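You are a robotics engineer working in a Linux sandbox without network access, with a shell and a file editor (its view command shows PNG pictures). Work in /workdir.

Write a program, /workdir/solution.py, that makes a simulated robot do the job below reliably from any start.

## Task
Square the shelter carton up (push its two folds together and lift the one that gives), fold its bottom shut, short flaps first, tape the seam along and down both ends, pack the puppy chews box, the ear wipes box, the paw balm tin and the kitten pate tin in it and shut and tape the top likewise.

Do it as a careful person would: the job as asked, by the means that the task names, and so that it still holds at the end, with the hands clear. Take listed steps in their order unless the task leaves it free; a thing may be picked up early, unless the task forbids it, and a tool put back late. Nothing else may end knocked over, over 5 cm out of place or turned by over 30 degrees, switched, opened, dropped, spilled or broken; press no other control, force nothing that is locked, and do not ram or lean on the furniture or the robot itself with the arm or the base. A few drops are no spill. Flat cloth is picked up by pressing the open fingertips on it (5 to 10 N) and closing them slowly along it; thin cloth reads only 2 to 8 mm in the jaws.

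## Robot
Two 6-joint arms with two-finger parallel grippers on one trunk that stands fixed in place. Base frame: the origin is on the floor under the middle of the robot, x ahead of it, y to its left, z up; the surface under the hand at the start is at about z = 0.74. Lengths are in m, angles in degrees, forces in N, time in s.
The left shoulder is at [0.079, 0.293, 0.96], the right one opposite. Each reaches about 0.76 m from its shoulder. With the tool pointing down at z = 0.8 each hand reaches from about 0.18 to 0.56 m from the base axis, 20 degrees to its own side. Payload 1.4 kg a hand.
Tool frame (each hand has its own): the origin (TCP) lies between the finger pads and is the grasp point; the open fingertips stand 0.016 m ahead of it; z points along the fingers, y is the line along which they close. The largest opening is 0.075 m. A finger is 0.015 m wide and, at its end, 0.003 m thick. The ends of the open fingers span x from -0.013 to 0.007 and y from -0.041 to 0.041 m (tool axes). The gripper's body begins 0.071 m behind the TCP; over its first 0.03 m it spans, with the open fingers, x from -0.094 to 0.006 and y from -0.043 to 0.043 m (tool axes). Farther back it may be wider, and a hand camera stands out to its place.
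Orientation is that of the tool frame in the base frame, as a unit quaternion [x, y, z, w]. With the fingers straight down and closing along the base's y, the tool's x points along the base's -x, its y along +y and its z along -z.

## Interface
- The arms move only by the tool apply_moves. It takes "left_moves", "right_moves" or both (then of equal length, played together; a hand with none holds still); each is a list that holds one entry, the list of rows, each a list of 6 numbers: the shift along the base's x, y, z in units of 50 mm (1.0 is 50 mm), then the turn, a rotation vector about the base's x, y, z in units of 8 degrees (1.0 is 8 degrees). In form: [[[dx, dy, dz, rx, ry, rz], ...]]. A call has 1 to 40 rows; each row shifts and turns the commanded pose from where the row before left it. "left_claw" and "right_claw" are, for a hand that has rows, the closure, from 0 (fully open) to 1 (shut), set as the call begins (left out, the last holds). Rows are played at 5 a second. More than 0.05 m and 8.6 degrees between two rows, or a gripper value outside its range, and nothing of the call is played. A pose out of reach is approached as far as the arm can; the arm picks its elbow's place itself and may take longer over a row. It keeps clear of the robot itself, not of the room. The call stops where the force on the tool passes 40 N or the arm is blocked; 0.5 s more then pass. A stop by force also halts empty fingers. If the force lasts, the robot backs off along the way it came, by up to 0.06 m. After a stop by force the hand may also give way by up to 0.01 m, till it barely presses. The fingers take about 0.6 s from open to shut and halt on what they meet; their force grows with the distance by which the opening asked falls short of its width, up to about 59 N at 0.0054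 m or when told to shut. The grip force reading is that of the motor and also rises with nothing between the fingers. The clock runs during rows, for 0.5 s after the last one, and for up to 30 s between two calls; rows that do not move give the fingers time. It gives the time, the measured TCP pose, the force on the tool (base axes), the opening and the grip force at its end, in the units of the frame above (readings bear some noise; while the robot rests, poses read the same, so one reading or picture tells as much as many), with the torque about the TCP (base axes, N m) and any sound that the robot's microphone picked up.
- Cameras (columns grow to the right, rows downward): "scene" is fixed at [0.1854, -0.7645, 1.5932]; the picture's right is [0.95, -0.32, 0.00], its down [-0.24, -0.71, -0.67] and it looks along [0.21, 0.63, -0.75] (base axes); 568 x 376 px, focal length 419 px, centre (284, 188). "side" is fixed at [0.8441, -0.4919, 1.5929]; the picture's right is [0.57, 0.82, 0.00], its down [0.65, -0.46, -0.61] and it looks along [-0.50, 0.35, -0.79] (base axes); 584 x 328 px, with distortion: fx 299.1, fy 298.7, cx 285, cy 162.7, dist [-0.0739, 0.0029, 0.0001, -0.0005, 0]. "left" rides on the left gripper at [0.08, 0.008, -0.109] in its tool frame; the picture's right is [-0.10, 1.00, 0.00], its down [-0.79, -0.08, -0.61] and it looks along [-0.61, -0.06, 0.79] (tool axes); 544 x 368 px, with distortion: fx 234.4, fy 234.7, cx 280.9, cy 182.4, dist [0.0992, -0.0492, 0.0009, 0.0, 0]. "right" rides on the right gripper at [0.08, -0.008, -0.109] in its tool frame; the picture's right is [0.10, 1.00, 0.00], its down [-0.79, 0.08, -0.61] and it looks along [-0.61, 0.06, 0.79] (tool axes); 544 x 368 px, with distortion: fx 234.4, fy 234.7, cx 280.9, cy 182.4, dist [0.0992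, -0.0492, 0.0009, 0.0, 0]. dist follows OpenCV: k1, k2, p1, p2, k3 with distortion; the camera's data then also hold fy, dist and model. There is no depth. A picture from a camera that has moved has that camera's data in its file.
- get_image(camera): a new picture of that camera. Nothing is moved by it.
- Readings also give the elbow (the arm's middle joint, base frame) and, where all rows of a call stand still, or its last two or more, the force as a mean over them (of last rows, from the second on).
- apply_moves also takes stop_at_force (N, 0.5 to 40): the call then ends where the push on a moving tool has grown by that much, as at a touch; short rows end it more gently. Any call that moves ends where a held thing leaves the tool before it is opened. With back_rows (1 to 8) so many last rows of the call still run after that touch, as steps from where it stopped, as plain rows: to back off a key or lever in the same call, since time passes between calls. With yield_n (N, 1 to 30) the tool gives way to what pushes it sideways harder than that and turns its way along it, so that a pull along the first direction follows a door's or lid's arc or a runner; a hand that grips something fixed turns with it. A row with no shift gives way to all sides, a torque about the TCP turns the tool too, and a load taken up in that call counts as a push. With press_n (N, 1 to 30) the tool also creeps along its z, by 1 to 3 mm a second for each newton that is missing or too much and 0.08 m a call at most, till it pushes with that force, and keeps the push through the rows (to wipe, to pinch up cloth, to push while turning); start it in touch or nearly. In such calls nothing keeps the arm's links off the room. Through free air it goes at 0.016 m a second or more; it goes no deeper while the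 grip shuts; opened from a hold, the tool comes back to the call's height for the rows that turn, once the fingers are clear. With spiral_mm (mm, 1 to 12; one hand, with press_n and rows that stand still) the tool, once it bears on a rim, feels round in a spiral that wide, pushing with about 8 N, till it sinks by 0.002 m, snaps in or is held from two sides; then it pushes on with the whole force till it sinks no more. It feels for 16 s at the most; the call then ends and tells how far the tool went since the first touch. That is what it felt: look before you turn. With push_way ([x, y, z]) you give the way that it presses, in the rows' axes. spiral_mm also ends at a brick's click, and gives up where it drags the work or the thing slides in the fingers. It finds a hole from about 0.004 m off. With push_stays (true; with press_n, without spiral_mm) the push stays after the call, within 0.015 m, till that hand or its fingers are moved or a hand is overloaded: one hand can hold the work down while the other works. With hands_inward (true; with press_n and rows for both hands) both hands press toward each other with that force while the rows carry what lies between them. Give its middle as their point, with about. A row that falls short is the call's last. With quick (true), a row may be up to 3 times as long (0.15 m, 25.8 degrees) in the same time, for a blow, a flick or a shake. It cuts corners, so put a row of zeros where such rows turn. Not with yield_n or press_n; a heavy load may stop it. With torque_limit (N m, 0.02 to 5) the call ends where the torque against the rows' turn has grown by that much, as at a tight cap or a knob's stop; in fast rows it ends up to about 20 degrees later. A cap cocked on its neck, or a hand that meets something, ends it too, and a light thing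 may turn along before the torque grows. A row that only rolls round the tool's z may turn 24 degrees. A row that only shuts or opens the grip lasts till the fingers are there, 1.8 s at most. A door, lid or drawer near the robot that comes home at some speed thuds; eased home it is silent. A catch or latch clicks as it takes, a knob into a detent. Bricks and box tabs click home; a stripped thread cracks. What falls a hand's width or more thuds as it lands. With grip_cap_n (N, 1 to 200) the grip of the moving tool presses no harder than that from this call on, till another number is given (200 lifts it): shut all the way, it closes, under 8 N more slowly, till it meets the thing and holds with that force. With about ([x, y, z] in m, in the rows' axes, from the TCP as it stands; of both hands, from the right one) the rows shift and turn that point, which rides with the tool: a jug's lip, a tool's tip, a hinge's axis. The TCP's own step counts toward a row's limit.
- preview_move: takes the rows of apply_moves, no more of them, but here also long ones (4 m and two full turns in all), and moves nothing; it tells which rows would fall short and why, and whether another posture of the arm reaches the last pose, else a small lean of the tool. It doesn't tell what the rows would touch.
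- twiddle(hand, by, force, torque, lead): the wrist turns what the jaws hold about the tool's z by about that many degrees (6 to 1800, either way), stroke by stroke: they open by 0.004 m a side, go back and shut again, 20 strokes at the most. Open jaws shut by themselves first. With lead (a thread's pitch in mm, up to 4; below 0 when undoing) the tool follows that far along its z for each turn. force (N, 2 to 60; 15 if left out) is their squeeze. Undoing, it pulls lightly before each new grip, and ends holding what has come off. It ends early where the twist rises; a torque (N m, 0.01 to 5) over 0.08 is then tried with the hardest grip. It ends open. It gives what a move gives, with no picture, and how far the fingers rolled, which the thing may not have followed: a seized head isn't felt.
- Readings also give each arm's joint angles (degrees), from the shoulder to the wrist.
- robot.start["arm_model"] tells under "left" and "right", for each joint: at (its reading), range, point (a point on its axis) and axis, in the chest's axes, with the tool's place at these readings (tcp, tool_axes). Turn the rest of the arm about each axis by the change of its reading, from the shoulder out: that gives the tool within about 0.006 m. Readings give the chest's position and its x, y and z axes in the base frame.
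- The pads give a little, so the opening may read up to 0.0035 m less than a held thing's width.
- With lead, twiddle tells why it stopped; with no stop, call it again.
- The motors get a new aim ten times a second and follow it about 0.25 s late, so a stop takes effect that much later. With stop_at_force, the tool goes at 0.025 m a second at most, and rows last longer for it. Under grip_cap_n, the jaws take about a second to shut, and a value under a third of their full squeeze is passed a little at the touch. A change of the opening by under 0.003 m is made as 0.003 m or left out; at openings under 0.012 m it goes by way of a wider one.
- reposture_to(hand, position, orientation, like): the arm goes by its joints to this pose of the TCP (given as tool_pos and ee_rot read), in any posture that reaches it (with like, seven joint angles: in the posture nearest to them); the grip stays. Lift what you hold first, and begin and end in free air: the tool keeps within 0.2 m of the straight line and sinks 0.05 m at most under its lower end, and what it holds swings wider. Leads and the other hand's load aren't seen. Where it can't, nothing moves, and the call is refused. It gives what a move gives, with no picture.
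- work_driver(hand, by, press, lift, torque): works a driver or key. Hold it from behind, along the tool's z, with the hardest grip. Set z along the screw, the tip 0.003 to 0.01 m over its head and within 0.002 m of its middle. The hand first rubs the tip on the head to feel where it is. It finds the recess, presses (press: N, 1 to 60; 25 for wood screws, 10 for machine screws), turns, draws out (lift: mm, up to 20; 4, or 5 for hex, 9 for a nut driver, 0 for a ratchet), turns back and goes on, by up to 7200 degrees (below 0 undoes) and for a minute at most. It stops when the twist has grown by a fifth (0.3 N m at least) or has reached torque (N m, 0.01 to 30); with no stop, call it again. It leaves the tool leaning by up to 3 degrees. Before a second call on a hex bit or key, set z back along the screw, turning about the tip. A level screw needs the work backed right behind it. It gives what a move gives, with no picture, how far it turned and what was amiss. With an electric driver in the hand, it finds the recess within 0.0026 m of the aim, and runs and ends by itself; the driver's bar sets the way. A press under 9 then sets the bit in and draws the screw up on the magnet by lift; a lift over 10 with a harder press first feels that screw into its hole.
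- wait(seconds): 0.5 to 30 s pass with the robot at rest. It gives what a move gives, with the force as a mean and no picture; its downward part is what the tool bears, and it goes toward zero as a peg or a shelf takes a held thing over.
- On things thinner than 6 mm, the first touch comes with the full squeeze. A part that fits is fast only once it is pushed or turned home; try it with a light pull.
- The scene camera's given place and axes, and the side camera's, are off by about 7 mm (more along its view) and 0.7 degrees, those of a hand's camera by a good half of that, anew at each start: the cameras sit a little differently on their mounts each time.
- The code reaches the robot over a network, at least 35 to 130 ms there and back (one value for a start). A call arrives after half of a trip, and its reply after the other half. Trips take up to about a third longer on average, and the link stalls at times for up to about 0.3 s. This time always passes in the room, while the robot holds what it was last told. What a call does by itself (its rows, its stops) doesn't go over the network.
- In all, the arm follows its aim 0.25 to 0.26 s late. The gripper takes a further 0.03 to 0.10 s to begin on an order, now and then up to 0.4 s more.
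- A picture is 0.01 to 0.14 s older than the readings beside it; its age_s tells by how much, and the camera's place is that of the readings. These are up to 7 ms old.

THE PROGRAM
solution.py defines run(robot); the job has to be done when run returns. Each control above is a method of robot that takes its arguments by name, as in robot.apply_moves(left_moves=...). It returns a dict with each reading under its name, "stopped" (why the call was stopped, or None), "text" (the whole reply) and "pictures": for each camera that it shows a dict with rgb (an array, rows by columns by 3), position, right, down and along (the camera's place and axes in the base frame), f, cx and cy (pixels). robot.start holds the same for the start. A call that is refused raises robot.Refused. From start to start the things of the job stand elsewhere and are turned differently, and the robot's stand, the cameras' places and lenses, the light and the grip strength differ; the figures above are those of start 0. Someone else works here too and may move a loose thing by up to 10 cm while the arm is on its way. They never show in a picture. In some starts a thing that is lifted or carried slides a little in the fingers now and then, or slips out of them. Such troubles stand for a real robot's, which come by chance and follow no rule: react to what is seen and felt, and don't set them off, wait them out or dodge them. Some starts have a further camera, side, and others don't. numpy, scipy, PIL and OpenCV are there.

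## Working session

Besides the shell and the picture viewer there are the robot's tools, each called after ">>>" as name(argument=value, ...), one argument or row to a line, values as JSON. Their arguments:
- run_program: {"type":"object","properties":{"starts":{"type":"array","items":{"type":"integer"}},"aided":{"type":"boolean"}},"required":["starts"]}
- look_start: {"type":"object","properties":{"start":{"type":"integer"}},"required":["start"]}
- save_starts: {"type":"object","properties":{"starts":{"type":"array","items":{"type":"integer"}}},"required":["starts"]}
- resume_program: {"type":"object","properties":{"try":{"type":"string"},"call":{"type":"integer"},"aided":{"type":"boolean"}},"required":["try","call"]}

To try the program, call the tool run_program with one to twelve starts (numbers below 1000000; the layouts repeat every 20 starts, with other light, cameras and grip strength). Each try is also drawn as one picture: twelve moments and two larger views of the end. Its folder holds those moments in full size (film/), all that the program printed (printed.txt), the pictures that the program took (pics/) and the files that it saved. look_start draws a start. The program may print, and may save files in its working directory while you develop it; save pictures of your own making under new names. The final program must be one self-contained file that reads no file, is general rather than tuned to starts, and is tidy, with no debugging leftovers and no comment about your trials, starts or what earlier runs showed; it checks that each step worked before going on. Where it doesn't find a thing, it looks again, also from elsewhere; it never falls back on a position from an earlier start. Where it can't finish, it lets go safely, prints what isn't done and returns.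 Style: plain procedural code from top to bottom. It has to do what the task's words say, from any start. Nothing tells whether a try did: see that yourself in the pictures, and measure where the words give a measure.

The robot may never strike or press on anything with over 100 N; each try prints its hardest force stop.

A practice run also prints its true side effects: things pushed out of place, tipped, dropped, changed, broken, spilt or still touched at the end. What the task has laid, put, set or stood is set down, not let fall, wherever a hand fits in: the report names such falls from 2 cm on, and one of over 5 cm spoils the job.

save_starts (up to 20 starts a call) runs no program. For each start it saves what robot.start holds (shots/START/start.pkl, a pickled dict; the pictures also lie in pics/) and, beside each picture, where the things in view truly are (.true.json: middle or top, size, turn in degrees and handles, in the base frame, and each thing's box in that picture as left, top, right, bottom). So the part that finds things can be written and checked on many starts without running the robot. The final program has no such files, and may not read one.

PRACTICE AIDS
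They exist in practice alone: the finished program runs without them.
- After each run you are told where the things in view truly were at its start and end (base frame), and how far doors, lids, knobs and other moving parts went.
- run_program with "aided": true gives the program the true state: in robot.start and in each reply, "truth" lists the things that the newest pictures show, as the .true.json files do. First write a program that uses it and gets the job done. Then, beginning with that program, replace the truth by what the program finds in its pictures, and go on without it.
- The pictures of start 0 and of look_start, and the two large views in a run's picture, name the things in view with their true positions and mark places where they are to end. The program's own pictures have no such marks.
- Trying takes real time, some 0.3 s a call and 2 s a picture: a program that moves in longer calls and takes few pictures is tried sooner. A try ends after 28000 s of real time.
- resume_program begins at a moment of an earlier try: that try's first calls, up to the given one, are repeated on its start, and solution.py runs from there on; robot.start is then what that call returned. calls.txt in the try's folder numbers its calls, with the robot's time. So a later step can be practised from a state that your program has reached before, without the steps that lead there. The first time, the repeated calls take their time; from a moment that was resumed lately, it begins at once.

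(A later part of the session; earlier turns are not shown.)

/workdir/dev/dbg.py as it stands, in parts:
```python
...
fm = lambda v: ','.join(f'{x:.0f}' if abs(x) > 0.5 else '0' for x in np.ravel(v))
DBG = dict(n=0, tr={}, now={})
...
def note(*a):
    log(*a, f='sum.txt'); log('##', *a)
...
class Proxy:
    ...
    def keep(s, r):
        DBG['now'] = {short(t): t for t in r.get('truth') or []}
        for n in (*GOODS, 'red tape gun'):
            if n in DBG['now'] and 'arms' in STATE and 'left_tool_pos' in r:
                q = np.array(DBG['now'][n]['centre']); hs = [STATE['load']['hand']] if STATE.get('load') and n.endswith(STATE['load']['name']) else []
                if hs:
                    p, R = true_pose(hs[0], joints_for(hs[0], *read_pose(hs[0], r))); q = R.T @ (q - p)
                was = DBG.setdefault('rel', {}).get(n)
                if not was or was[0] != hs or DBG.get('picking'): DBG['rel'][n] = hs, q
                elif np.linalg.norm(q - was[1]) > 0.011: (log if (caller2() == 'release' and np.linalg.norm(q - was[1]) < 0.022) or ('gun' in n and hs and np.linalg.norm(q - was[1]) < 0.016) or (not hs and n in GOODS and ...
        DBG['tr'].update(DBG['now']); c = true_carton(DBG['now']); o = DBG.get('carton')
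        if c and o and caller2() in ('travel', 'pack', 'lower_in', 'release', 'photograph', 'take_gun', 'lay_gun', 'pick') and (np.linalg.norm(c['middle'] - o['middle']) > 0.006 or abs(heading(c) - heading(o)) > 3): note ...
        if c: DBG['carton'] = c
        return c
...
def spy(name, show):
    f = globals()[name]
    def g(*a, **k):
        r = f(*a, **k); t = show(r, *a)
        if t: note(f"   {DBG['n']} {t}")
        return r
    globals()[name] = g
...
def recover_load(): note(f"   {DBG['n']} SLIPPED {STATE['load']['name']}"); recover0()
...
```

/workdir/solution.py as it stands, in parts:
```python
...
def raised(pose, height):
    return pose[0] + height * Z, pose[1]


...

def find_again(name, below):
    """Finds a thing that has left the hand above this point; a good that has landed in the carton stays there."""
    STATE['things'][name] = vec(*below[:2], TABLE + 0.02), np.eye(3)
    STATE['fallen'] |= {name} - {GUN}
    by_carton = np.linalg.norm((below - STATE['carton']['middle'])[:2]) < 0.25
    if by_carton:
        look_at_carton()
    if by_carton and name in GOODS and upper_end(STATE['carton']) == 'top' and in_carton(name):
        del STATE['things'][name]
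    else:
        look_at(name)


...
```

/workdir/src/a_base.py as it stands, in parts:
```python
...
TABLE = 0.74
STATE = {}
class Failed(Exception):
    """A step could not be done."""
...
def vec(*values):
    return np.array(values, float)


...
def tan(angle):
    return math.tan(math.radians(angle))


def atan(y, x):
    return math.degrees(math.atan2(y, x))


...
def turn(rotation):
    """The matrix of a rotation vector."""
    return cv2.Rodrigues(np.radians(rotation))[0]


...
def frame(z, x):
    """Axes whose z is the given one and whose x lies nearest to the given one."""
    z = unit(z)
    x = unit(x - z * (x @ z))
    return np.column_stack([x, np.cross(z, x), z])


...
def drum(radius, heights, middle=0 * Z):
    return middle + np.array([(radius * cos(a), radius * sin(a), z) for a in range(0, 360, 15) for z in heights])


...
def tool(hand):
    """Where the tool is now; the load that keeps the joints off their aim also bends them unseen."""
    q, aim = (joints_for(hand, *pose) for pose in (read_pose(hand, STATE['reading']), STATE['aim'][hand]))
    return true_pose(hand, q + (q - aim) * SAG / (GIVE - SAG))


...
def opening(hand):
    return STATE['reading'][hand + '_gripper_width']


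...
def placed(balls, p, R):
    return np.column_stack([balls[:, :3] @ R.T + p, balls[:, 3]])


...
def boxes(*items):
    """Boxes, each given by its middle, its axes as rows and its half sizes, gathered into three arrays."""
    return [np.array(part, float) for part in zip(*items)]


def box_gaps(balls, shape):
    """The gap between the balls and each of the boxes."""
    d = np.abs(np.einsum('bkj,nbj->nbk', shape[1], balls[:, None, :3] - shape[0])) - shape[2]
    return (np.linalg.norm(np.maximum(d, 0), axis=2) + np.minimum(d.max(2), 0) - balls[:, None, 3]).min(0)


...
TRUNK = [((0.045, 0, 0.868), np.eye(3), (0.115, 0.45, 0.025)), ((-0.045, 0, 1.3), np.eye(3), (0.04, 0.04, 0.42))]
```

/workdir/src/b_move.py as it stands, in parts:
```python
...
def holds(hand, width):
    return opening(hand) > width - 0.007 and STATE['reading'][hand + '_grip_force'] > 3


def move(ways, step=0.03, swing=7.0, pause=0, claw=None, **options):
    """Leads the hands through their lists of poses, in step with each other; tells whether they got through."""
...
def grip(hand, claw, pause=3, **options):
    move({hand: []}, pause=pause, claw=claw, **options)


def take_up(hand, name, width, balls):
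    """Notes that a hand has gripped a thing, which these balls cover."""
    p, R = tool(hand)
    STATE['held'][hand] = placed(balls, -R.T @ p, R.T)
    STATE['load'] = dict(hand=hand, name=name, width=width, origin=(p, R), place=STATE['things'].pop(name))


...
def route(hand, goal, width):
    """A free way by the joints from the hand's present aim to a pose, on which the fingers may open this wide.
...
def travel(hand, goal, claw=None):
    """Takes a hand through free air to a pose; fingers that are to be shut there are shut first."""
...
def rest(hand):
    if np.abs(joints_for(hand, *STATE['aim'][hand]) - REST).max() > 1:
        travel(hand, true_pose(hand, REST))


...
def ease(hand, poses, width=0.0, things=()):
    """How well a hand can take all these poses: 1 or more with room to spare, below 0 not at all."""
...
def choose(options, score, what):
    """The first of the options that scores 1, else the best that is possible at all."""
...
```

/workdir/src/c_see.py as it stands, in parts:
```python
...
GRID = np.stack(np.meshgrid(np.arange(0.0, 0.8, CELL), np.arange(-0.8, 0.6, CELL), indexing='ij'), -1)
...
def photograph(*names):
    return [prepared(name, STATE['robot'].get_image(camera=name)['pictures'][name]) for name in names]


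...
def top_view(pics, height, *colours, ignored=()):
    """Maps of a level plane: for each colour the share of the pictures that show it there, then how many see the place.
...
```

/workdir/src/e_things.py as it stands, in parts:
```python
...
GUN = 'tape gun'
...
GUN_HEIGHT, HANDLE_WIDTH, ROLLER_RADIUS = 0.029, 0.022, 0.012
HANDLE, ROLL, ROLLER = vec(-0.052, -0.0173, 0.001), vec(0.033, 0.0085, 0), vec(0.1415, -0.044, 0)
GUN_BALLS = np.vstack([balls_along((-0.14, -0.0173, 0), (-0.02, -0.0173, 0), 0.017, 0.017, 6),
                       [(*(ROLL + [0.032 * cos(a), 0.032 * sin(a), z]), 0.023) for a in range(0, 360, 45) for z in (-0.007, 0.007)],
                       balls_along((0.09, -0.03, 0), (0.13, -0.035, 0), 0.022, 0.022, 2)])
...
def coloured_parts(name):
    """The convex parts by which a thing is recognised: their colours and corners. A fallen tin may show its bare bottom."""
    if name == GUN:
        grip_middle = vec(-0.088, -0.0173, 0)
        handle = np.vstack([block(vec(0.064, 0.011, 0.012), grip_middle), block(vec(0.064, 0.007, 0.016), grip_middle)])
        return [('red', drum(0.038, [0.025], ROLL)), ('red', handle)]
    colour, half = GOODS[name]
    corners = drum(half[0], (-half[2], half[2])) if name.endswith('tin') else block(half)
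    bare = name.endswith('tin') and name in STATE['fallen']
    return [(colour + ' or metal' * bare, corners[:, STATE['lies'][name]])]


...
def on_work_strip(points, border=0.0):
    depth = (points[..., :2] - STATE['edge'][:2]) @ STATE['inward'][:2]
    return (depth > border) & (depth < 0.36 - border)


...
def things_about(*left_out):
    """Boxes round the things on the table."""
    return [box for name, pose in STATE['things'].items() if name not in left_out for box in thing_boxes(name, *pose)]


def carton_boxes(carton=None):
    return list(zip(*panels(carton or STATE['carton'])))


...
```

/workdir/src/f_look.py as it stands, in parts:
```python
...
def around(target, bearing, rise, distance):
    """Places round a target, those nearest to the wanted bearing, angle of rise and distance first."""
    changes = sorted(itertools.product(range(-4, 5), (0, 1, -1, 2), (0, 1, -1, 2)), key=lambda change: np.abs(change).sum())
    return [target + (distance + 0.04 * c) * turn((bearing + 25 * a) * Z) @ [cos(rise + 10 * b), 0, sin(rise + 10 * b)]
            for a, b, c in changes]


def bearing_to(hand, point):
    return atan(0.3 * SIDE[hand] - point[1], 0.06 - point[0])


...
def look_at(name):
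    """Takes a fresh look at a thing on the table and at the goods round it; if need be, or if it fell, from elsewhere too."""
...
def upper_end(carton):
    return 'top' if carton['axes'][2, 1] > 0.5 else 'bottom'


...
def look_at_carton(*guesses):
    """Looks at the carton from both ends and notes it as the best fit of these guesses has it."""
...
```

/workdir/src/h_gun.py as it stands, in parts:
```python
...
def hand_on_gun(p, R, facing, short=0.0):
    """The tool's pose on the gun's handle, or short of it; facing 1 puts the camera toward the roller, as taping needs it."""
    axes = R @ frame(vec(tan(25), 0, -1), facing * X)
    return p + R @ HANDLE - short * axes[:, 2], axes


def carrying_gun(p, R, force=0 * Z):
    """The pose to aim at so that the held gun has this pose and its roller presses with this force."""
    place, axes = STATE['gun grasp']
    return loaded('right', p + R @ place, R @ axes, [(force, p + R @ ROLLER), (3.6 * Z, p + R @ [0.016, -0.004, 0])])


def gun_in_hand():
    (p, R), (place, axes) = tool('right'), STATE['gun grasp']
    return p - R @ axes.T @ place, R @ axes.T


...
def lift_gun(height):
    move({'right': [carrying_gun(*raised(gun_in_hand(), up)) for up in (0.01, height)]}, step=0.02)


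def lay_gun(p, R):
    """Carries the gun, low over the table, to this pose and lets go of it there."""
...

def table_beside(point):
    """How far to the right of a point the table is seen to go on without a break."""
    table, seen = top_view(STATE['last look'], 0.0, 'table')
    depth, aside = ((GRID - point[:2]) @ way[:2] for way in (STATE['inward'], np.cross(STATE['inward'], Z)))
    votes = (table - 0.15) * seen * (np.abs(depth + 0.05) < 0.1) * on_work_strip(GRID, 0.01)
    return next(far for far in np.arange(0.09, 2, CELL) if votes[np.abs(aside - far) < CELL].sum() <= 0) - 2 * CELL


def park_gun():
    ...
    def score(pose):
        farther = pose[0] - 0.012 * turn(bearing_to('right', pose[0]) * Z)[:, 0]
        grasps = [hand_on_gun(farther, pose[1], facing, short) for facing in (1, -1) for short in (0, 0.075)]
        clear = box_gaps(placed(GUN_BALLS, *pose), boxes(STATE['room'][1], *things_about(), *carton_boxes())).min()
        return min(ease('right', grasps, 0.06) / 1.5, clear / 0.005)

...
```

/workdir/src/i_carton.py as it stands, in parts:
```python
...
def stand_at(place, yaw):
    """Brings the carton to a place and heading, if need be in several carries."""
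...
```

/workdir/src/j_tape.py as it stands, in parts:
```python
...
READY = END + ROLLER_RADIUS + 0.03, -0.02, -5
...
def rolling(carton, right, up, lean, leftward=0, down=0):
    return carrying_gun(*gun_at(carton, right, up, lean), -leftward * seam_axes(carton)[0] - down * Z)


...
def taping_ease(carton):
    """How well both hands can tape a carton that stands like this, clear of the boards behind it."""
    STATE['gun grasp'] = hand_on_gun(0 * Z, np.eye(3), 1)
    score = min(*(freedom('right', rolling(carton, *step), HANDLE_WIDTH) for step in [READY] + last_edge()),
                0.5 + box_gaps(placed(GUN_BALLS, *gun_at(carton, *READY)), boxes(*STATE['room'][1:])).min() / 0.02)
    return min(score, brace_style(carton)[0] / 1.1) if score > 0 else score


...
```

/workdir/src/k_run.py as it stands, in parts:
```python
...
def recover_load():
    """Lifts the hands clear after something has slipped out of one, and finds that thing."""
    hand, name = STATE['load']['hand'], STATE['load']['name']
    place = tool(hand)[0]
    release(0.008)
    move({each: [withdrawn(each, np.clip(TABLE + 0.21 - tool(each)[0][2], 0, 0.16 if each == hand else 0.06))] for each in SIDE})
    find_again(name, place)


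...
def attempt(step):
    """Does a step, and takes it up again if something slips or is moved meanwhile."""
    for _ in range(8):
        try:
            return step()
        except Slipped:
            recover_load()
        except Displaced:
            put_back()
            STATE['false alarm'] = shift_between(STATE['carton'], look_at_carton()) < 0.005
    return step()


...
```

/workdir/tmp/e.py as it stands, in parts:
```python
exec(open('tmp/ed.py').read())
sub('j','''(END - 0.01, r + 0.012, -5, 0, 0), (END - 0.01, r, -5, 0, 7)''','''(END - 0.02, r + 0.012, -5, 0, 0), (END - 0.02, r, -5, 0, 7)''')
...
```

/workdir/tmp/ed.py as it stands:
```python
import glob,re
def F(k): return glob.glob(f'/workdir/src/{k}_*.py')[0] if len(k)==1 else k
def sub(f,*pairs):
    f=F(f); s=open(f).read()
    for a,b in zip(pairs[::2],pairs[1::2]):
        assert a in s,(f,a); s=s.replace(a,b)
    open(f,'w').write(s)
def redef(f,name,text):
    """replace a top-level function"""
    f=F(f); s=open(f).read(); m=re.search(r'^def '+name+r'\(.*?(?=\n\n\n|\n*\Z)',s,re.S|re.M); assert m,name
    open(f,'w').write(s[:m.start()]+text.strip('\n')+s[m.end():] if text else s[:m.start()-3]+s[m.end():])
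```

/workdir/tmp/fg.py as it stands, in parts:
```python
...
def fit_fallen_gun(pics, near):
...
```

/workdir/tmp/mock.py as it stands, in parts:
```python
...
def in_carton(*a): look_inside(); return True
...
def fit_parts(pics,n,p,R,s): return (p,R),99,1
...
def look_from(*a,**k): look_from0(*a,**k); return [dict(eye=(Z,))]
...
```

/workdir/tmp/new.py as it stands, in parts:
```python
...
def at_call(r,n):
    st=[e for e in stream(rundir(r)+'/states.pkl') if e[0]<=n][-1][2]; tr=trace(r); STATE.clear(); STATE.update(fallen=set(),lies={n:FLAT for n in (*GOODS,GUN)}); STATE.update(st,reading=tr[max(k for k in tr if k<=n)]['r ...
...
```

```bash
cd /workdir && python3 - <<'E'
exec(open('tmp/ed.py').read())
redef('h','hand_on_gun','''def hand_on_gun(p, R, facing, tilt=25, side=0, short=0.0):
    """The tool's pose on the gun's handle, or short of it; facing 1 puts the camera toward the roller, as taping needs it."""
    axes = R @ turn(-side * X) @ frame(vec(tan(tilt), 0, -1), facing * X)
    return p + R @ HANDLE - short * axes[:, 2], axes
''')
redef('h','take_gun','''def grip_gun(*style):
    """Takes the gun by its handle where it was last seen; tells whether the hand has it."""
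    p, R = STATE['things'][GUN]
    pose, over = (hand_on_gun(p, R, *style, short=short) for short in (0, 0.075))
    width = HANDLE_WIDTH + 0.01 * abs(pose[1][:, 1] @ R[:, 2])
    travel('right', over, claw=0.15)
    if move({'right': [pose]}, step=0.016) and np.linalg.norm(tool('right')[0] - pose[0]) < 0.01:
        grip('right', 1, pause=4, grip_cap_n=200)
    if holds('right', width) and opening('right') < width + 0.005:
        STATE['gun grasp'] = hand_on_gun(0 * Z, np.eye(3), *style)
        take_up('right', GUN, width, placed(GUN_BALLS, p, R))
        move({'right': [carrying_gun(p + 0.014 * Z, R)]}, step=0.015)
        return True
    grip('right', 0)
    move({'right': [over]})
    return False


def take_gun(facing):
    for _ in range(4):
        if GUN in STATE['fallen']:
            rescue_gun()
        look_at(GUN)
        STATE.setdefault('gun home', STATE['things'][GUN])
        if grip_gun(facing):
            return
    raise Failed('the tape gun could not be taken')
''')
sub('h',"hand_on_gun(farther, pose[1], facing, short)","hand_on_gun(farther, pose[1], facing, short=short)",
'''def table_beside(point):''','''def fit_fallen_gun(pics):
    """The gun's pose, however it has come to rest, with the share of its outline that agrees.

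    Its red handle gives a line in space; the gun is tried both ways along that line and at every roll about it."""
    cloud, fits = [], []
    for height in np.arange(0.01, 0.28, 0.01):
        red, seen = top_view(pics, height, 'red', ignored=carton_boxes())
        handle = (red * seen > 0.5 + 0.6 * seen) & on_work_strip(GRID, -0.1) & (GRID[..., 1] < 0.15)
        cloud += [(*cell, TABLE + height) for cell in GRID[handle]]
    if len(cloud) < 30:
        return STATE['things'][GUN], 0.0
    middle, line = np.median(cloud, 0), np.linalg.eigh(np.cov(np.transpose(cloud)))[1][:, 2]
    parts = coloured_parts(GUN) + [('amber', drum(0.05, (-0.024, 0.024), ROLL))]
    for way, side in itertools.product((line, -line), range(0, 360, 45)):
        R = frame(np.cross(way, Z), way) @ turn(side * X)
        end = middle + np.percentile((cloud - middle) @ way, 2) * way
        fits.append(fit_parts(pics, parts, end - R @ [-0.15, -0.0173, 0], R, vec(0.03, 0.03, 0.03, 30, 20, 20))[::2])
    return max(fits, key=lambda fit: fit[1])


def look_at_fallen_gun():
    rest('left')
    for rise in (70, 80, 60):
        near = STATE['things'][GUN][0]
        pics = [look_from('right', near, around(near, bearing_to('right', near) + aside, rise - abs(aside) / 5, 0.4), claw=0)[0]
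                for aside in (-70, 0, 70)]
        STATE['things'][GUN], share = fit_fallen_gun(pics + photograph('scene'))
        if share > 0.5 and np.linalg.norm(STATE['things'][GUN][0] - near) < 0.1:
            return STATE['things'][GUN]
    raise Failed('the fallen tape gun is not found')


def landings(side):
    """Poses in which to let go of a gun that lies rolled over on this side, so that it settles a quarter turn nearer to its plate."""
    if side == 0:
        return [STATE.get('gun park', STATE['gun home'])]
    rolls = (-105, -111) if abs(side) == 180 else (0.3 * side, 0.4 * side, 0.5 * side)
    middle = STATE['gun home'][0] + STATE['gun home'][1] @ ROLL
    poses = [(middle + depth * STATE['inward'] - R @ ROLL, R) for roll in rolls for depth in (0, -0.04, 0.04)
             for R in (turn(yaw * Z) @ turn(roll * X) for yaw in range(0, 360, 20))]
    rims = np.vstack([drum(0.052, (-GUN_HEIGHT, 0.024), ROLL), drum(0.016, (-GUN_HEIGHT, 0.024), ROLLER)])
    return [(p + (TABLE - (rims @ R.T + p)[:, 2].min()) * Z, R) for p, R in poses]


def rescue_gun():
    """Brings a gun that has fallen back to its place, and turns it over if need be."""
    def handiness(pose, style):
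        poses = [hand_on_gun(*raised(pose, up), *style, short=short) for up, short in ((0, 0), (0, 0.075), (0.05, 0))]
        return ease('right', poses, 0.06, others)

    def score(plan):
        pose, style = plan
        clear = box_gaps(placed(GUN_BALLS, *pose), boxes(*TRUNK, STATE['room'][1], *others)).min()
        return min(handiness((p, R), style), handiness(pose, style), clear / (0.03 if side else 0.003))

    for _ in range(7):
        p, R = look_at_fallen_gun()
        side, others = 90 * round(atan(R[2, 1], R[2, 2]) / 90), things_about(GUN) + carton_boxes()
        styles = [(facing, tilt, side) for tilt in (25, 10, 40, -5) for facing in (-1, 1)]
        pose, style = choose(itertools.product(landings(side), styles), score, 'take the fallen gun')
        if grip_gun(*style):
            lift_gun(0.035)
            travel('right', carrying_gun(*raised(pose, 0.05)))
            lay_gun(*pose)
            if side == 0:
                return STATE['fallen'].remove(GUN)
    raise Failed('the fallen tape gun could not be laid straight')


def table_beside(point):''')
redef('g','find_again','''def find_again(name, below):
    """Finds a good that has left the hand above this point; if it has landed in the carton, it stays there."""
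    STATE['things'][name] = vec(*below[:2], TABLE + 0.02), np.eye(3)
    STATE['fallen'].add(name)
    by_carton = np.linalg.norm((below - STATE['carton']['middle'])[:2]) < 0.25
    if by_carton:
        look_at_carton()
    if by_carton and upper_end(STATE['carton']) == 'top' and in_carton(name):
        del STATE['things'][name]
    else:
        look_at(name)
''')
sub('k','''    """Lifts the hands clear after something has slipped out of one, and finds that thing."""''','''    """Lifts the hands clear after something has slipped out of one, and sees what has become of it."""''',
'''    find_again(name, place)
''','''    if name == GUN:
        STATE['things'][GUN] = vec(*place[:2], TABLE + 0.07), np.eye(3)
        STATE['fallen'].add(GUN)
        look_at_carton()
    else:
        find_again(name, place)
''')
E
grep -n "def stand_at" -A32 src/i_carton.py; sed -n '120,175p' dev/dbg.py | cut -c1-220; cat build.py | head -50
```

```text
293:def stand_at(place, yaw):
294-    """Brings the carton to a place and heading, if need be in several carries."""
295-    for _ in range(6):
296-        if stands_at(place, yaw):
297-            return
298-        carry_toward(place, yaw)
299-    raise Failed('the carton could not be turned')
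300-
301-
302-# ---------------------------------------------------------------- folding the flaps
303-
304-def on_flap(hand, hinge, inward, fold, reach, clear, R, force):
305-    """The fingertips on the outside of an upper flap that is folded this far."""
306-    along, push = cos(fold) * Z + sin(fold) * inward, cos(fold) * inward - sin(fold) * Z
307-    return touch(hand, hinge + reach * along - (CARD + clear) * push, R, force * push)
308-
309-
310-def with_flaps(carton, long=None, short=None):
311-    flaps = carton[upper_end(carton)]
312-    return carton | {upper_end(carton): np.r_[flaps[:2] if long is None else [long] * 2, flaps[2:] if short is None else [short] * 2]}
313-
314-
315-def push_short_flaps(deepest, seconds):
316-    """Pushes both short flaps in at once, unless they catch, and holds them far down for a while, so that they spring back to about level.
317-
318-    The push begins with the side of the fingers, which does not slide on the card."""
319-    carton = STATE['carton']
320-    along, across = seam_axes(carton)
321-    outward = carton['axes'] @ [sin(carton['shear']), 0, -cos(carton['shear'])]
322-
323-    def poses(hand, fold, force, clear=0.0, style=None):
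324-        forward, last_roll = style or styles[hand]
325-        tilt, roll = np.interp(fold, (110, 135, 165), (37, 30, 12)), np.interp(fold, (30, 75), (65, last_roll))
    """true minus believed: along the gun at its middle; sideways at handle, middle, roller"""
    c, h = R.T @ (t['centre'] - p), R.T @ (t['handles'][0] - p)
    return vec(c[0], c[1], h[2], c[2], c[2] + (c[2] - h[2]) * 0.1415 / (c[0] - h[0])) * 1000
gauge0 = gauge_gun
def gauge_gun():
    was = gun_in_hand(); gauge0(); t = DBG['tr']['red tape gun']; note(f"   {DBG['n']} gauge {fm(gun_off(*was, t))} -> {fm(gun_off(*gun_in_hand(), t))}")
def say_roller(e, right, up):
    t, c = DBG['now'].get('red tape gun'), DBG.get('carton'); p, R = gun_in_hand()
    if t and c and 'handles' in t:
        o = gun_off(p, R, t); q = p + R @ (ROLLER + o[[0, 1, 4]] / 1000)
        log(f"##    roller {fm(vec(right, up) * 1000)} err {fm(e * 1000)} true {fm(np.array([*seam_axes(c), Z]) @ (q - seam_point(c, right, 0, up)) * 1000)} trim {fm(STATE['trim'] * 1000)} felt {fm(STATE['felt'] * 1000)}
spy('roller_error', say_roller)
FIRST, LAST, RESUME, EXTRA = 0, 99, None, None
def run(robot):
    robot = Proxy(robot)
    if RESUME:
        options = pickle.loads(base64.b64decode(RESUME))
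        _, DBG['n'], state = min(options, key=lambda o: abs(o[0] - robot.start['clock'])); STATE.update(state, robot=robot, reading=robot.start); STATE.setdefault('fallen', set()); STATE.setdefault('lies', {n: FLAT for n
    else: begin(robot)
    try:
        for k, (name, f) in list(enumerate(job()))[FIRST:LAST + 1]:
            with open('states.pkl', 'ab') as o: pickle.dump((DBG['n'], k, plain_state()), o)
            log(f"## {k} {name} @{DBG['n']} t{STATE['reading']['clock']:.0f}"); print(f"[{k}@{DBG['n']}]", end='', file=open('sum.txt', 'a')); attempt(f)
        with open('states.pkl', 'ab') as o: pickle.dump((DBG['n'], LAST + 1, plain_state()), o)
        if EXTRA: EXTRA()
        note(f"END @{DBG['n']} t{STATE['reading']['clock']:.0f}")
    except Exception as e:
        note(f"FAIL @{DBG['n']} {e!r} " + '<'.join(x.name + ':' + str(x.lineno) for x in traceback.extract_tb(e.__traceback__)[-1:0:-1] if x.name != 'g'))
"""build.py final | build.py LAST [extra.py] | build.py LAST [extra.py] from=RUN step=K (or call=N first=K)"""
import sys,glob,pickle,base64,re,py_compile
a=[x for x in sys.argv[1:] if '=' not in x]; o=dict(x.split('=') for x in sys.argv[1:] if '=' in x)
s=''.join(open(f).read() for f in sorted(glob.glob('/workdir/src/*.py')))
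def states(d):
    with open(d+'/states.pkl','rb') as f:
        while True:
            try: yield pickle.load(f)
            except EOFError: return
if a[0]!='final':
    s+=open('/workdir/dev/dbg.py').read()+f'LAST = {a[0]}\n'
    if 'from' in o:
        opts=[]
        for i,name in enumerate(o['from'].split(',')):
          for d in sorted(glob.glob('/workdir/runs/'+(name.replace('_','_start') if '_' in name else name+'_*'))):
            hit=[e for e in states(d) if (e[1]==int(o['step']) if 'step' in o else e[0]==int(o['call'].split(',')[i]))]
            if not hit: continue
            n,k,st=hit[-1]; clock=[float(l.split()[1]) for l in open(d+'/calls.txt') if l.startswith(f'{n} ')][0]
            opts.append((clock,n,st)); print('resume',d.split('/')[-1],'call',n)
        s+=f"FIRST = {o.get('first',o.get('step',99))}\nRESUME = {base64.b64encode(pickle.dumps(opts))!r}\n"
    for f in a[1:]: s+=open(f).read()
open('/workdir/solution.py','w').write(s); py_compile.compile('/workdir/solution.py',doraise=True)
```

```bash
cd /workdir && python3 - <<'E'
exec(open('tmp/ed.py').read())
sub('h','''        if GUN in STATE['fallen']:
            rescue_gun()
''','',
"min(handiness((p, R), style), handiness(pose, style)","min(styles[style], handiness(pose, style)",
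"styles = [(facing, tilt, side) for tilt in (25, 10, 40, -5) for facing in (-1, 1)]","styles = {style: handiness((p, R), style) for style in itertools.product((-1, 1), (25, 10, 40, -5), [side])}")
sub('k','''        try:
            return step()
''','''        try:
            if GUN in STATE['fallen']:
                rescue_gun()
            return step()
''')
E
cat > dev/drops.py <<'E'


def say_fallen(r, pics):
    (p, R), share = r; t = DBG['tr']['red tape gun']
    return f"fallen {share:.2f} {fm(p * 1000)} yaw{atan(R[1, 0], R[0, 0]):.0f} side{atan(R[2, 1], R[2, 2]):.0f} up{np.degrees(np.arcsin(R[2, 0])):.0f} | true {fm(np.array(t['centre']) * 1000)} yaw{t['yaw']:.0f} tilt{t.get('tilt', 0)}"
spy('fit_fallen_gun', say_fallen); spy('grip_gun', lambda r, *a: (len(a) > 1 or not r) and f'grip {a} {r}')
spy('lay_gun', lambda r, p, R: f"laid {fm(p * 1000)} yaw{atan(R[1, 0], R[0, 0]):.0f} side{atan(R[2, 1], R[2, 2]):.0f}")
def drop(share):
    stand_at(*STATE['taping stand']); take_gun(1); lift_gun(0.06)
    way = route('right', rolling(STATE['carton'], *READY), 0); k = max(1, int(share * len(way)))
    move({'right': way[:k]}, step=0.045, swing=8.4); note(f"DROP {share:.2f} at {fm(gun_in_hand()[0] * 1000)}")
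    try: grip('right', 0.3)
    except Slipped: recover_load()
    attempt(lambda: None)
def EXTRA():
    dice = np.random.default_rng(int(STATE['reading']['clock'] * 10) + SEED)
    for _ in range(DROPS): drop(dice.uniform(0.45, 1.1))
E
echo "DROPS, SEED = 3, 0" > dev/n.py; python3 build.py 8 dev/drops.py dev/n.py from=092_415 step=9
```

```text
resume 092_start415 call 183
```

>>> resume_program(
  try="092_start415",
  call=183,
  aided=true,
)

```text
start 415: the program ran to its end; ended at 396 s after 24 calls; force stops 0; side effects: none; picture: runs/093_start415/film.png
truly, at the start (base frame, m): shelter carton middle [0.409, -0.147, 0.742], turned -88.0 degrees; puppy chews box middle [0.287, 0.169, 0.757], turned -158.0 degrees; shelter carton inside top [0.365, -0.148, 0.818], turned -88.0 degrees; ear wipes box middle [0.516, 0.163, 0.753], turned -35.0 degrees; paw balm tin middle [0.499, 0.043, 0.755], turned 37.0 degrees; kitten pate tin middle [0.392, 0.021, 0.757], turned 95.0 degrees; shelter carton left bottom flap middle [0.323, -0.115, 0.748], turned to 0.0 degrees (shut 90.0, open 0.0); shelter carton front bottom flap middle [0.321, -0.15, 0.742], turned to 0.0 degrees (shut 90.0, open 0.0); shelter carton left wall middle [0.408, -0.112, 0.748], turned to 2.0 degrees (shut 90.0, open 0.0); treat tube middle [0.302, 0.325, 0.781], turned -88.0 degrees; treat tube middle [0.412, 0.319, 0.781], turned -85.0 degrees; shelter carton back bottom flap middle [0.326, -0.3, 0.751], turned to 0.0 degrees (shut 90.0, open 0.0); shelter carton left top flap middle [0.493, -0.109, 0.748], turned to 0.0 degrees (shut 90.0, open 0.0); shelter carton back wall middle [0.415, -0.297, 0.751], turned to 178.0 degrees (shut 90.0, open 0.0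); shelter carton front top flap middle [0.498, -0.144, 0.742], turned to 0.0 degrees (shut 90.0, open 0.0); shelter carton right bottom flap middle [0.331, -0.335, 0.744], turned to -0.0 degrees (shut 90.0, open 0.0)
truly, at the end (base frame, m): shelter carton middle [0.35, -0.232, 0.866], turned -51.0 degrees; puppy chews box middle [0.287, 0.169, 0.757], turned -158.0 degrees; shelter carton inside top [0.41, -0.183, 0.911], turned -51.0 degrees; ear wipes box middle [0.516, 0.163, 0.753], turned -35.0 degrees; paw balm tin middle [0.441, 0.104, 0.755], turned 39.0 degrees; kitten pate tin middle [0.381, 0.023, 0.757], turned 35.0 degrees; red tape gun middle [0.448, -0.607, 0.769], turned 132.0 degrees; treat tube middle [0.302, 0.325, 0.781], turned -88.0 degrees; spinner base middle [0.466, 0.568, 0.756], turned -91.0 degrees; forked post middle [0.334, 0.799, 0.749], turned 3.0 degrees; shelter carton front bottom flap middle [0.371, -0.215, 0.944], turned to 45.3 degrees (shut 90.0, open 0.0); treat tube middle [0.412, 0.319, 0.781], turned -85.0 degrees; shelter carton right bottom flap middle [0.456, -0.24, 0.915], turned to 86.9 degrees (shut 90.0, open 0.0); shelter carton right wall middle [0.48, -0.27, 0.866], turned to 89.8 degrees (shut 90.0, open 0.0); shelter carton front top flap middle [0.35, -0.232, 0.778], turned to -0.0 degrees (shut 90.0, open 0.0)
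truly, parts that move: shelter carton left bottom flap turns from 90 (shut) to 0 (open) degrees: 0 at the start, 0 to 154.4 on the way, 86.6 at the end; shelter carton front bottom flap turns from 90 (shut) to 0 (open) degrees: 0 at the start, -1.5 to 88.3 on the way, 45.3 at the end; shelter carton left wall turns from 90 (shut) to 0 (open) degrees: 2 at the start, 2 to 135 on the way, 89.8 at the end; shelter carton back bottom flap turns from 90 (shut) to 0 (open) degrees: 0 at the start, -1.5 to 89.8 on the way, 46.7 at the end; shelter carton left top flap turns from 90 (shut) to 0 (open) degrees: 0 at the start, 0 to 0 on the way, 0 at the end; shelter carton back wall turns from 90 (shut) to 0 (open) degrees: 178 at the start, 45 to 178 on the way, 90.2 at the end; shelter carton front top flap turns from 90 (shut) to 0 (open) degrees: 0 at the start, 0 to 2.8 on the way, -0 at the end; shelter carton right bottom flap turns from 90 (shut) to 0 (open) degrees: -0 at the start, -0 to 154.6 on the way, 86.9 at the end
```

```bash
cd /workdir; cut -c1-170 runs/093_start415/sum.txt; cat > tmp/q2.py <<'E'
exec(open('/workdir/tmp/new.py').read())
at_call('093_415',207)
print(STATE['gun home'][0],STATE['gun park'][0])
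p=vec(.448,-.607,.769)
for yaw in range(0,360,20):
    R=turn(yaw*Z)
    print(yaw,[round(float(ease('right',[hand_on_gun(*raised((p,R),up),f,t,short=s) for up,s in((0,0),(0,.075),(.05,0))],.06,carton_boxes())),1) for f in(-1,1) for t in (25,10,40,-5)])
print([ (fm(1000*np.array(b[0])),fm(1000*np.array(b[2]))) for b in STATE['room'][:3]])
E
python3 tmp/q2.py; grep -n "def furniture" -A8 src/d_survey.py
```

```text
DROP 0.49 at 369,-525,886
   *192 drop tape slid -109,-21,121
   192 SLIPPED tape gun
   207 fallen 0.70 440,-610,773 yaw132 side1 up1 | true 448,-607,769 yaw132 tilt0
FAIL @207 NoPosture('no posture to take the fallen gun') choose:458<rescue_gun:1562<attempt:2275<drop:2467<EXTRA:2470
[ 0.399  -0.4948  0.769 ] [ 0.3969 -0.6148  0.769 ]
0 [4.0, 3.5, 4.3, -1.4, -1.3, -1.6, -1.4, -2.1]
20 [3.6, 2.6, 3.7, -1.4, 1.6, 1.2, 1.9, 0.5]
40 [1.3, 1.2, 0.5, -0.6, 1.0, 1.4, -1.4, 1.1]
60 [-1.4, -1.4, -1.4, 0.9, -1.4, -1.4, -1.4, -0.5]
80 [-1.4, -1.4, -2.5, 0.2, -1.4, -1.4, -2.1, -1.4]
100 [-3.3, -2.7, -4.1, -2.2, -1.5, -1.4, -2.8, -1.4]
120 [-5.4, -5.0, -5.8, -4.7, -1.8, -1.4, -3.2, -1.4]
140 [-7.3, -7.2, -7.4, -7.2, -1.9, -1.4, -3.4, -1.4]
160 [-6.2, -6.0, -6.5, -5.8, -1.9, -1.4, -3.3, -1.4]
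180 [-4.2, -3.6, -4.9, -3.2, -1.6, -1.4, -3.0, -1.4]
200 [-2.0, -1.2, -3.0, -0.6, -1.4, -1.4, -2.4, -1.4]
220 [-1.7, 1.0, -1.7, 2.0, -1.4, -1.5, -1.4, 1.6]
240 [2.0, 2.3, 0.9, 2.1, -0.4, 2.2, -3.7, 2.3]
260 [3.9, 3.4, 4.0, 1.6, 2.2, 1.7, 1.9, 1.0]
280 [4.2, 3.8, 4.4, 1.1, -0.9, -1.2, -1.0, -1.8]
300 [4.4, 3.8, 4.6, 0.5, -4.3, -4.4, -4.5, -4.7]
320 [4.4, 3.8, 4.6, -0.2, -7.7, -7.7, -7.7, -7.7]
340 [4.3, 3.7, 4.5, -1.4, -4.5, -4.6, -4.7, -4.9]
[('701,-230,700', '500,1500,40'), ('664,-229,711', '100,1500,320'), ('308,338,783', '25,41,43')]
29:def furniture(edge, axes):
30-    """Boxes for the table and for the boards that lean at the back of its work strip."""
31-    leaning = turn(-17 * Y) @ axes
32-    return [(edge + 0.5 * axes[0] - 0.04 * Z, axes, (0.5, 1.5, 0.04)), (edge + 0.368 * axes[0] + 0.1 * leaning[0], leaning, (0.1, 1.5, 0.32))]
33-
34-
35-def find_table(pics, near):
36-    """Finds the table's front edge before a point."""
37-    table, card, seen = top_view(pics, 0.0, 'table', 'card')
```

```bash
cd /workdir && wc -l src/*.py && cat src/h_gun.py
```

```text
   269 src/a_base.py
   190 src/b_move.py
   237 src/c_see.py
   149 src/d_survey.py
   145 src/e_things.py
   192 src/f_look.py
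   257 src/g_goods.py
   169 src/h_gun.py
   403 src/i_carton.py
   206 src/j_tape.py
    86 src/k_run.py
  2303 total


# ---------------------------------------------------------------- handling the tape gun

def hand_on_gun(p, R, facing, tilt=25, side=0, short=0.0):
    """The tool's pose on the gun's handle, or short of it; facing 1 puts the camera toward the roller, as taping needs it."""
    axes = R @ turn(-side * X) @ frame(vec(tan(tilt), 0, -1), facing * X)
    return p + R @ HANDLE - short * axes[:, 2], axes


def carrying_gun(p, R, force=0 * Z):
    """The pose to aim at so that the held gun has this pose and its roller presses with this force."""
    place, axes = STATE['gun grasp']
    return loaded('right', p + R @ place, R @ axes, [(force, p + R @ ROLLER), (3.6 * Z, p + R @ [0.016, -0.004, 0])])


def gun_in_hand():
    (p, R), (place, axes) = tool('right'), STATE['gun grasp']
    return p - R @ axes.T @ place, R @ axes.T


def grip_gun(*style):
    """Takes the gun by its handle where it was last seen; tells whether the hand has it."""
    p, R = STATE['things'][GUN]
    pose, over = (hand_on_gun(p, R, *style, short=short) for short in (0, 0.075))
    width = HANDLE_WIDTH + 0.01 * abs(pose[1][:, 1] @ R[:, 2])
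    travel('right', over, claw=0.15)
    if move({'right': [pose]}, step=0.016) and np.linalg.norm(tool('right')[0] - pose[0]) < 0.01:
        grip('right', 1, pause=4, grip_cap_n=200)
    if holds('right', width) and opening('right') < width + 0.005:
        STATE['gun grasp'] = hand_on_gun(0 * Z, np.eye(3), *style)
        take_up('right', GUN, width, placed(GUN_BALLS, p, R))
        move({'right': [carrying_gun(p + 0.014 * Z, R)]}, step=0.015)
        return True
    grip('right', 0)
    move({'right': [over]})
    return False


def take_gun(facing):
    for _ in range(4):
        look_at(GUN)
        STATE.setdefault('gun home', STATE['things'][GUN])
        if grip_gun(facing):
            return
    raise Failed('the tape gun could not be taken')


def lift_gun(height):
    move({'right': [carrying_gun(*raised(gun_in_hand(), up)) for up in (0.01, height)]}, step=0.02)


def lay_gun(p, R):
    """Carries the gun, low over the table, to this pose and lets go of it there."""
    place, axes = STATE['gun grasp']
    pose = p + R @ place, R @ axes
    move({'right': [carrying_gun(p + 0.014 * Z, R)]}, step=0.02)
    move({'right': [pose]}, step=0.01)
    release(0.04)
    STATE['things'][GUN] = p, R
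    move({'right': [(pose[0] - 0.075 * pose[1][:, 2], pose[1])]})


def fit_fallen_gun(pics):
    """The gun's pose, however it has come to rest, with the share of its outline that agrees.

    Its red handle gives a line in space; the gun is tried both ways along that line and at every roll about it."""
    cloud, fits = [], []
    for height in np.arange(0.01, 0.28, 0.01):
        red, seen = top_view(pics, height, 'red', ignored=carton_boxes())
        handle = (red * seen > 0.5 + 0.6 * seen) & on_work_strip(GRID, -0.1) & (GRID[..., 1] < 0.15)
        cloud += [(*cell, TABLE + height) for cell in GRID[handle]]
    if len(cloud) < 30:
        return STATE['things'][GUN], 0.0
    middle, line = np.median(cloud, 0), np.linalg.eigh(np.cov(np.transpose(cloud)))[1][:, 2]
    parts = coloured_parts(GUN) + [('amber', drum(0.05, (-0.024, 0.024), ROLL))]
    for way, side in itertools.product((line, -line), range(0, 360, 45)):
        R = frame(np.cross(way, Z), way) @ turn(side * X)
        end = middle + np.percentile((cloud - middle) @ way, 2) * way
        fits.append(fit_parts(pics, parts, end - R @ [-0.15, -0.0173, 0], R, vec(0.03, 0.03, 0.03, 30, 20, 20))[::2])
    return max(fits, key=lambda fit: fit[1])


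def look_at_fallen_gun():
    rest('left')
    for rise in (70, 80, 60):
        near = STATE['things'][GUN][0]
        pics = [look_from('right', near, around(near, bearing_to('right', near) + aside, rise - abs(aside) / 5, 0.4), claw=0)[0]
                for aside in (-70, 0, 70)]
        STATE['things'][GUN], share = fit_fallen_gun(pics + photograph('scene'))
        if share > 0.5 and np.linalg.norm(STATE['things'][GUN][0] - near) < 0.1:
            return STATE['things'][GUN]
    raise Failed('the fallen tape gun is not found')


def landings(side):
    """Poses in which to let go of a gun that lies rolled over on this side, so that it settles a quarter turn nearer to its plate."""
    if side == 0:
        return [STATE.get('gun park', STATE['gun home'])]
    rolls = (-105, -111) if abs(side) == 180 else (0.3 * side, 0.4 * side, 0.5 * side)
    middle = STATE['gun home'][0] + STATE['gun home'][1] @ ROLL
    poses = [(middle + depth * STATE['inward'] - R @ ROLL, R) for roll in rolls for depth in (0, -0.04, 0.04)
             for R in (turn(yaw * Z) @ turn(roll * X) for yaw in range(0, 360, 20))]
    rims = np.vstack([drum(0.052, (-GUN_HEIGHT, 0.024), ROLL), drum(0.016, (-GUN_HEIGHT, 0.024), ROLLER)])
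    return [(p + (TABLE - (rims @ R.T + p)[:, 2].min()) * Z, R) for p, R in poses]


def rescue_gun():
    """Brings a gun that has fallen back to its place, and turns it over if need be."""
    def handiness(pose, style):
        poses = [hand_on_gun(*raised(pose, up), *style, short=short) for up, short in ((0, 0), (0, 0.075), (0.05, 0))]
        return ease('right', poses, 0.06, others)

    def score(plan):
        pose, style = plan
        clear = box_gaps(placed(GUN_BALLS, *pose), boxes(*TRUNK, STATE['room'][1], *others)).min()
        return min(styles[style], handiness(pose, style), clear / (0.03 if side else 0.003))

    for _ in range(7):
        p, R = look_at_fallen_gun()
        side, others = 90 * round(atan(R[2, 1], R[2, 2]) / 90), things_about(GUN) + carton_boxes()
        styles = {style: handiness((p, R), style) for style in itertools.product((-1, 1), (25, 10, 40, -5), [side])}
        pose, style = choose(itertools.product(landings(side), styles), score, 'take the fallen gun')
        if grip_gun(*style):
            lift_gun(0.035)
            travel('right', carrying_gun(*raised(pose, 0.05)))
            lay_gun(*pose)
            if side == 0:
                return STATE['fallen'].remove(GUN)
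    raise Failed('the fallen tape gun could not be laid straight')


def table_beside(point):
    """How far to the right of a point the table is seen to go on without a break."""
    table, seen = top_view(STATE['last look'], 0.0, 'table')
    depth, aside = ((GRID - point[:2]) @ way[:2] for way in (STATE['inward'], np.cross(STATE['inward'], Z)))
    votes = (table - 0.15) * seen * (np.abs(depth + 0.05) < 0.1) * on_work_strip(GRID, 0.01)
    return next(far for far in np.arange(0.09, 2, CELL) if votes[np.abs(aside - far) < CELL].sum() <= 0) - 2 * CELL


def park_gun():
    """Lays the gun a little aside, and turned so that the hand can take it the way round that taping needs."""
    take_gun(-1)
    p, R = STATE['gun home']
    hub = p + R @ ROLL
    hub = hub - np.clip(min(hub[1] + 0.6, table_beside(hub) - 0.06), 0, 0.12) * np.cross(Z, STATE['inward'])
    poses = [(hub - nearer * STATE['inward'] - turn(yaw * Z) @ R @ ROLL, turn(yaw * Z) @ R)
             for nearer in (0, 0.03, -0.03, 0.06) for yaw in range(0, 100, 5)]

    def score(pose):
        farther = pose[0] - 0.012 * turn(bearing_to('right', pose[0]) * Z)[:, 0]
        grasps = [hand_on_gun(farther, pose[1], facing, short=short) for facing in (1, -1) for short in (0, 0.075)]
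        clear = box_gaps(placed(GUN_BALLS, *pose), boxes(STATE['room'][1], *things_about(), *carton_boxes())).min()
        return min(ease('right', grasps, 0.06) / 1.5, clear / 0.005)

    STATE['gun park'] = choose(poses, score, 'take the gun')
    lay_gun(*STATE['gun park'])


def put_gun_back():
    home, axes = STATE['gun home']
    for _ in range(3):
        take_gun(-1)
        lay_gun(home, axes)
        look_at(GUN)
        p, R = STATE['things'][GUN]
        if np.linalg.norm(p - home) < 0.025 and np.linalg.norm(turn_between(axes, R)) < 12:
            return rest('right')
    raise Failed('the tape gun does not lie where it was')
```

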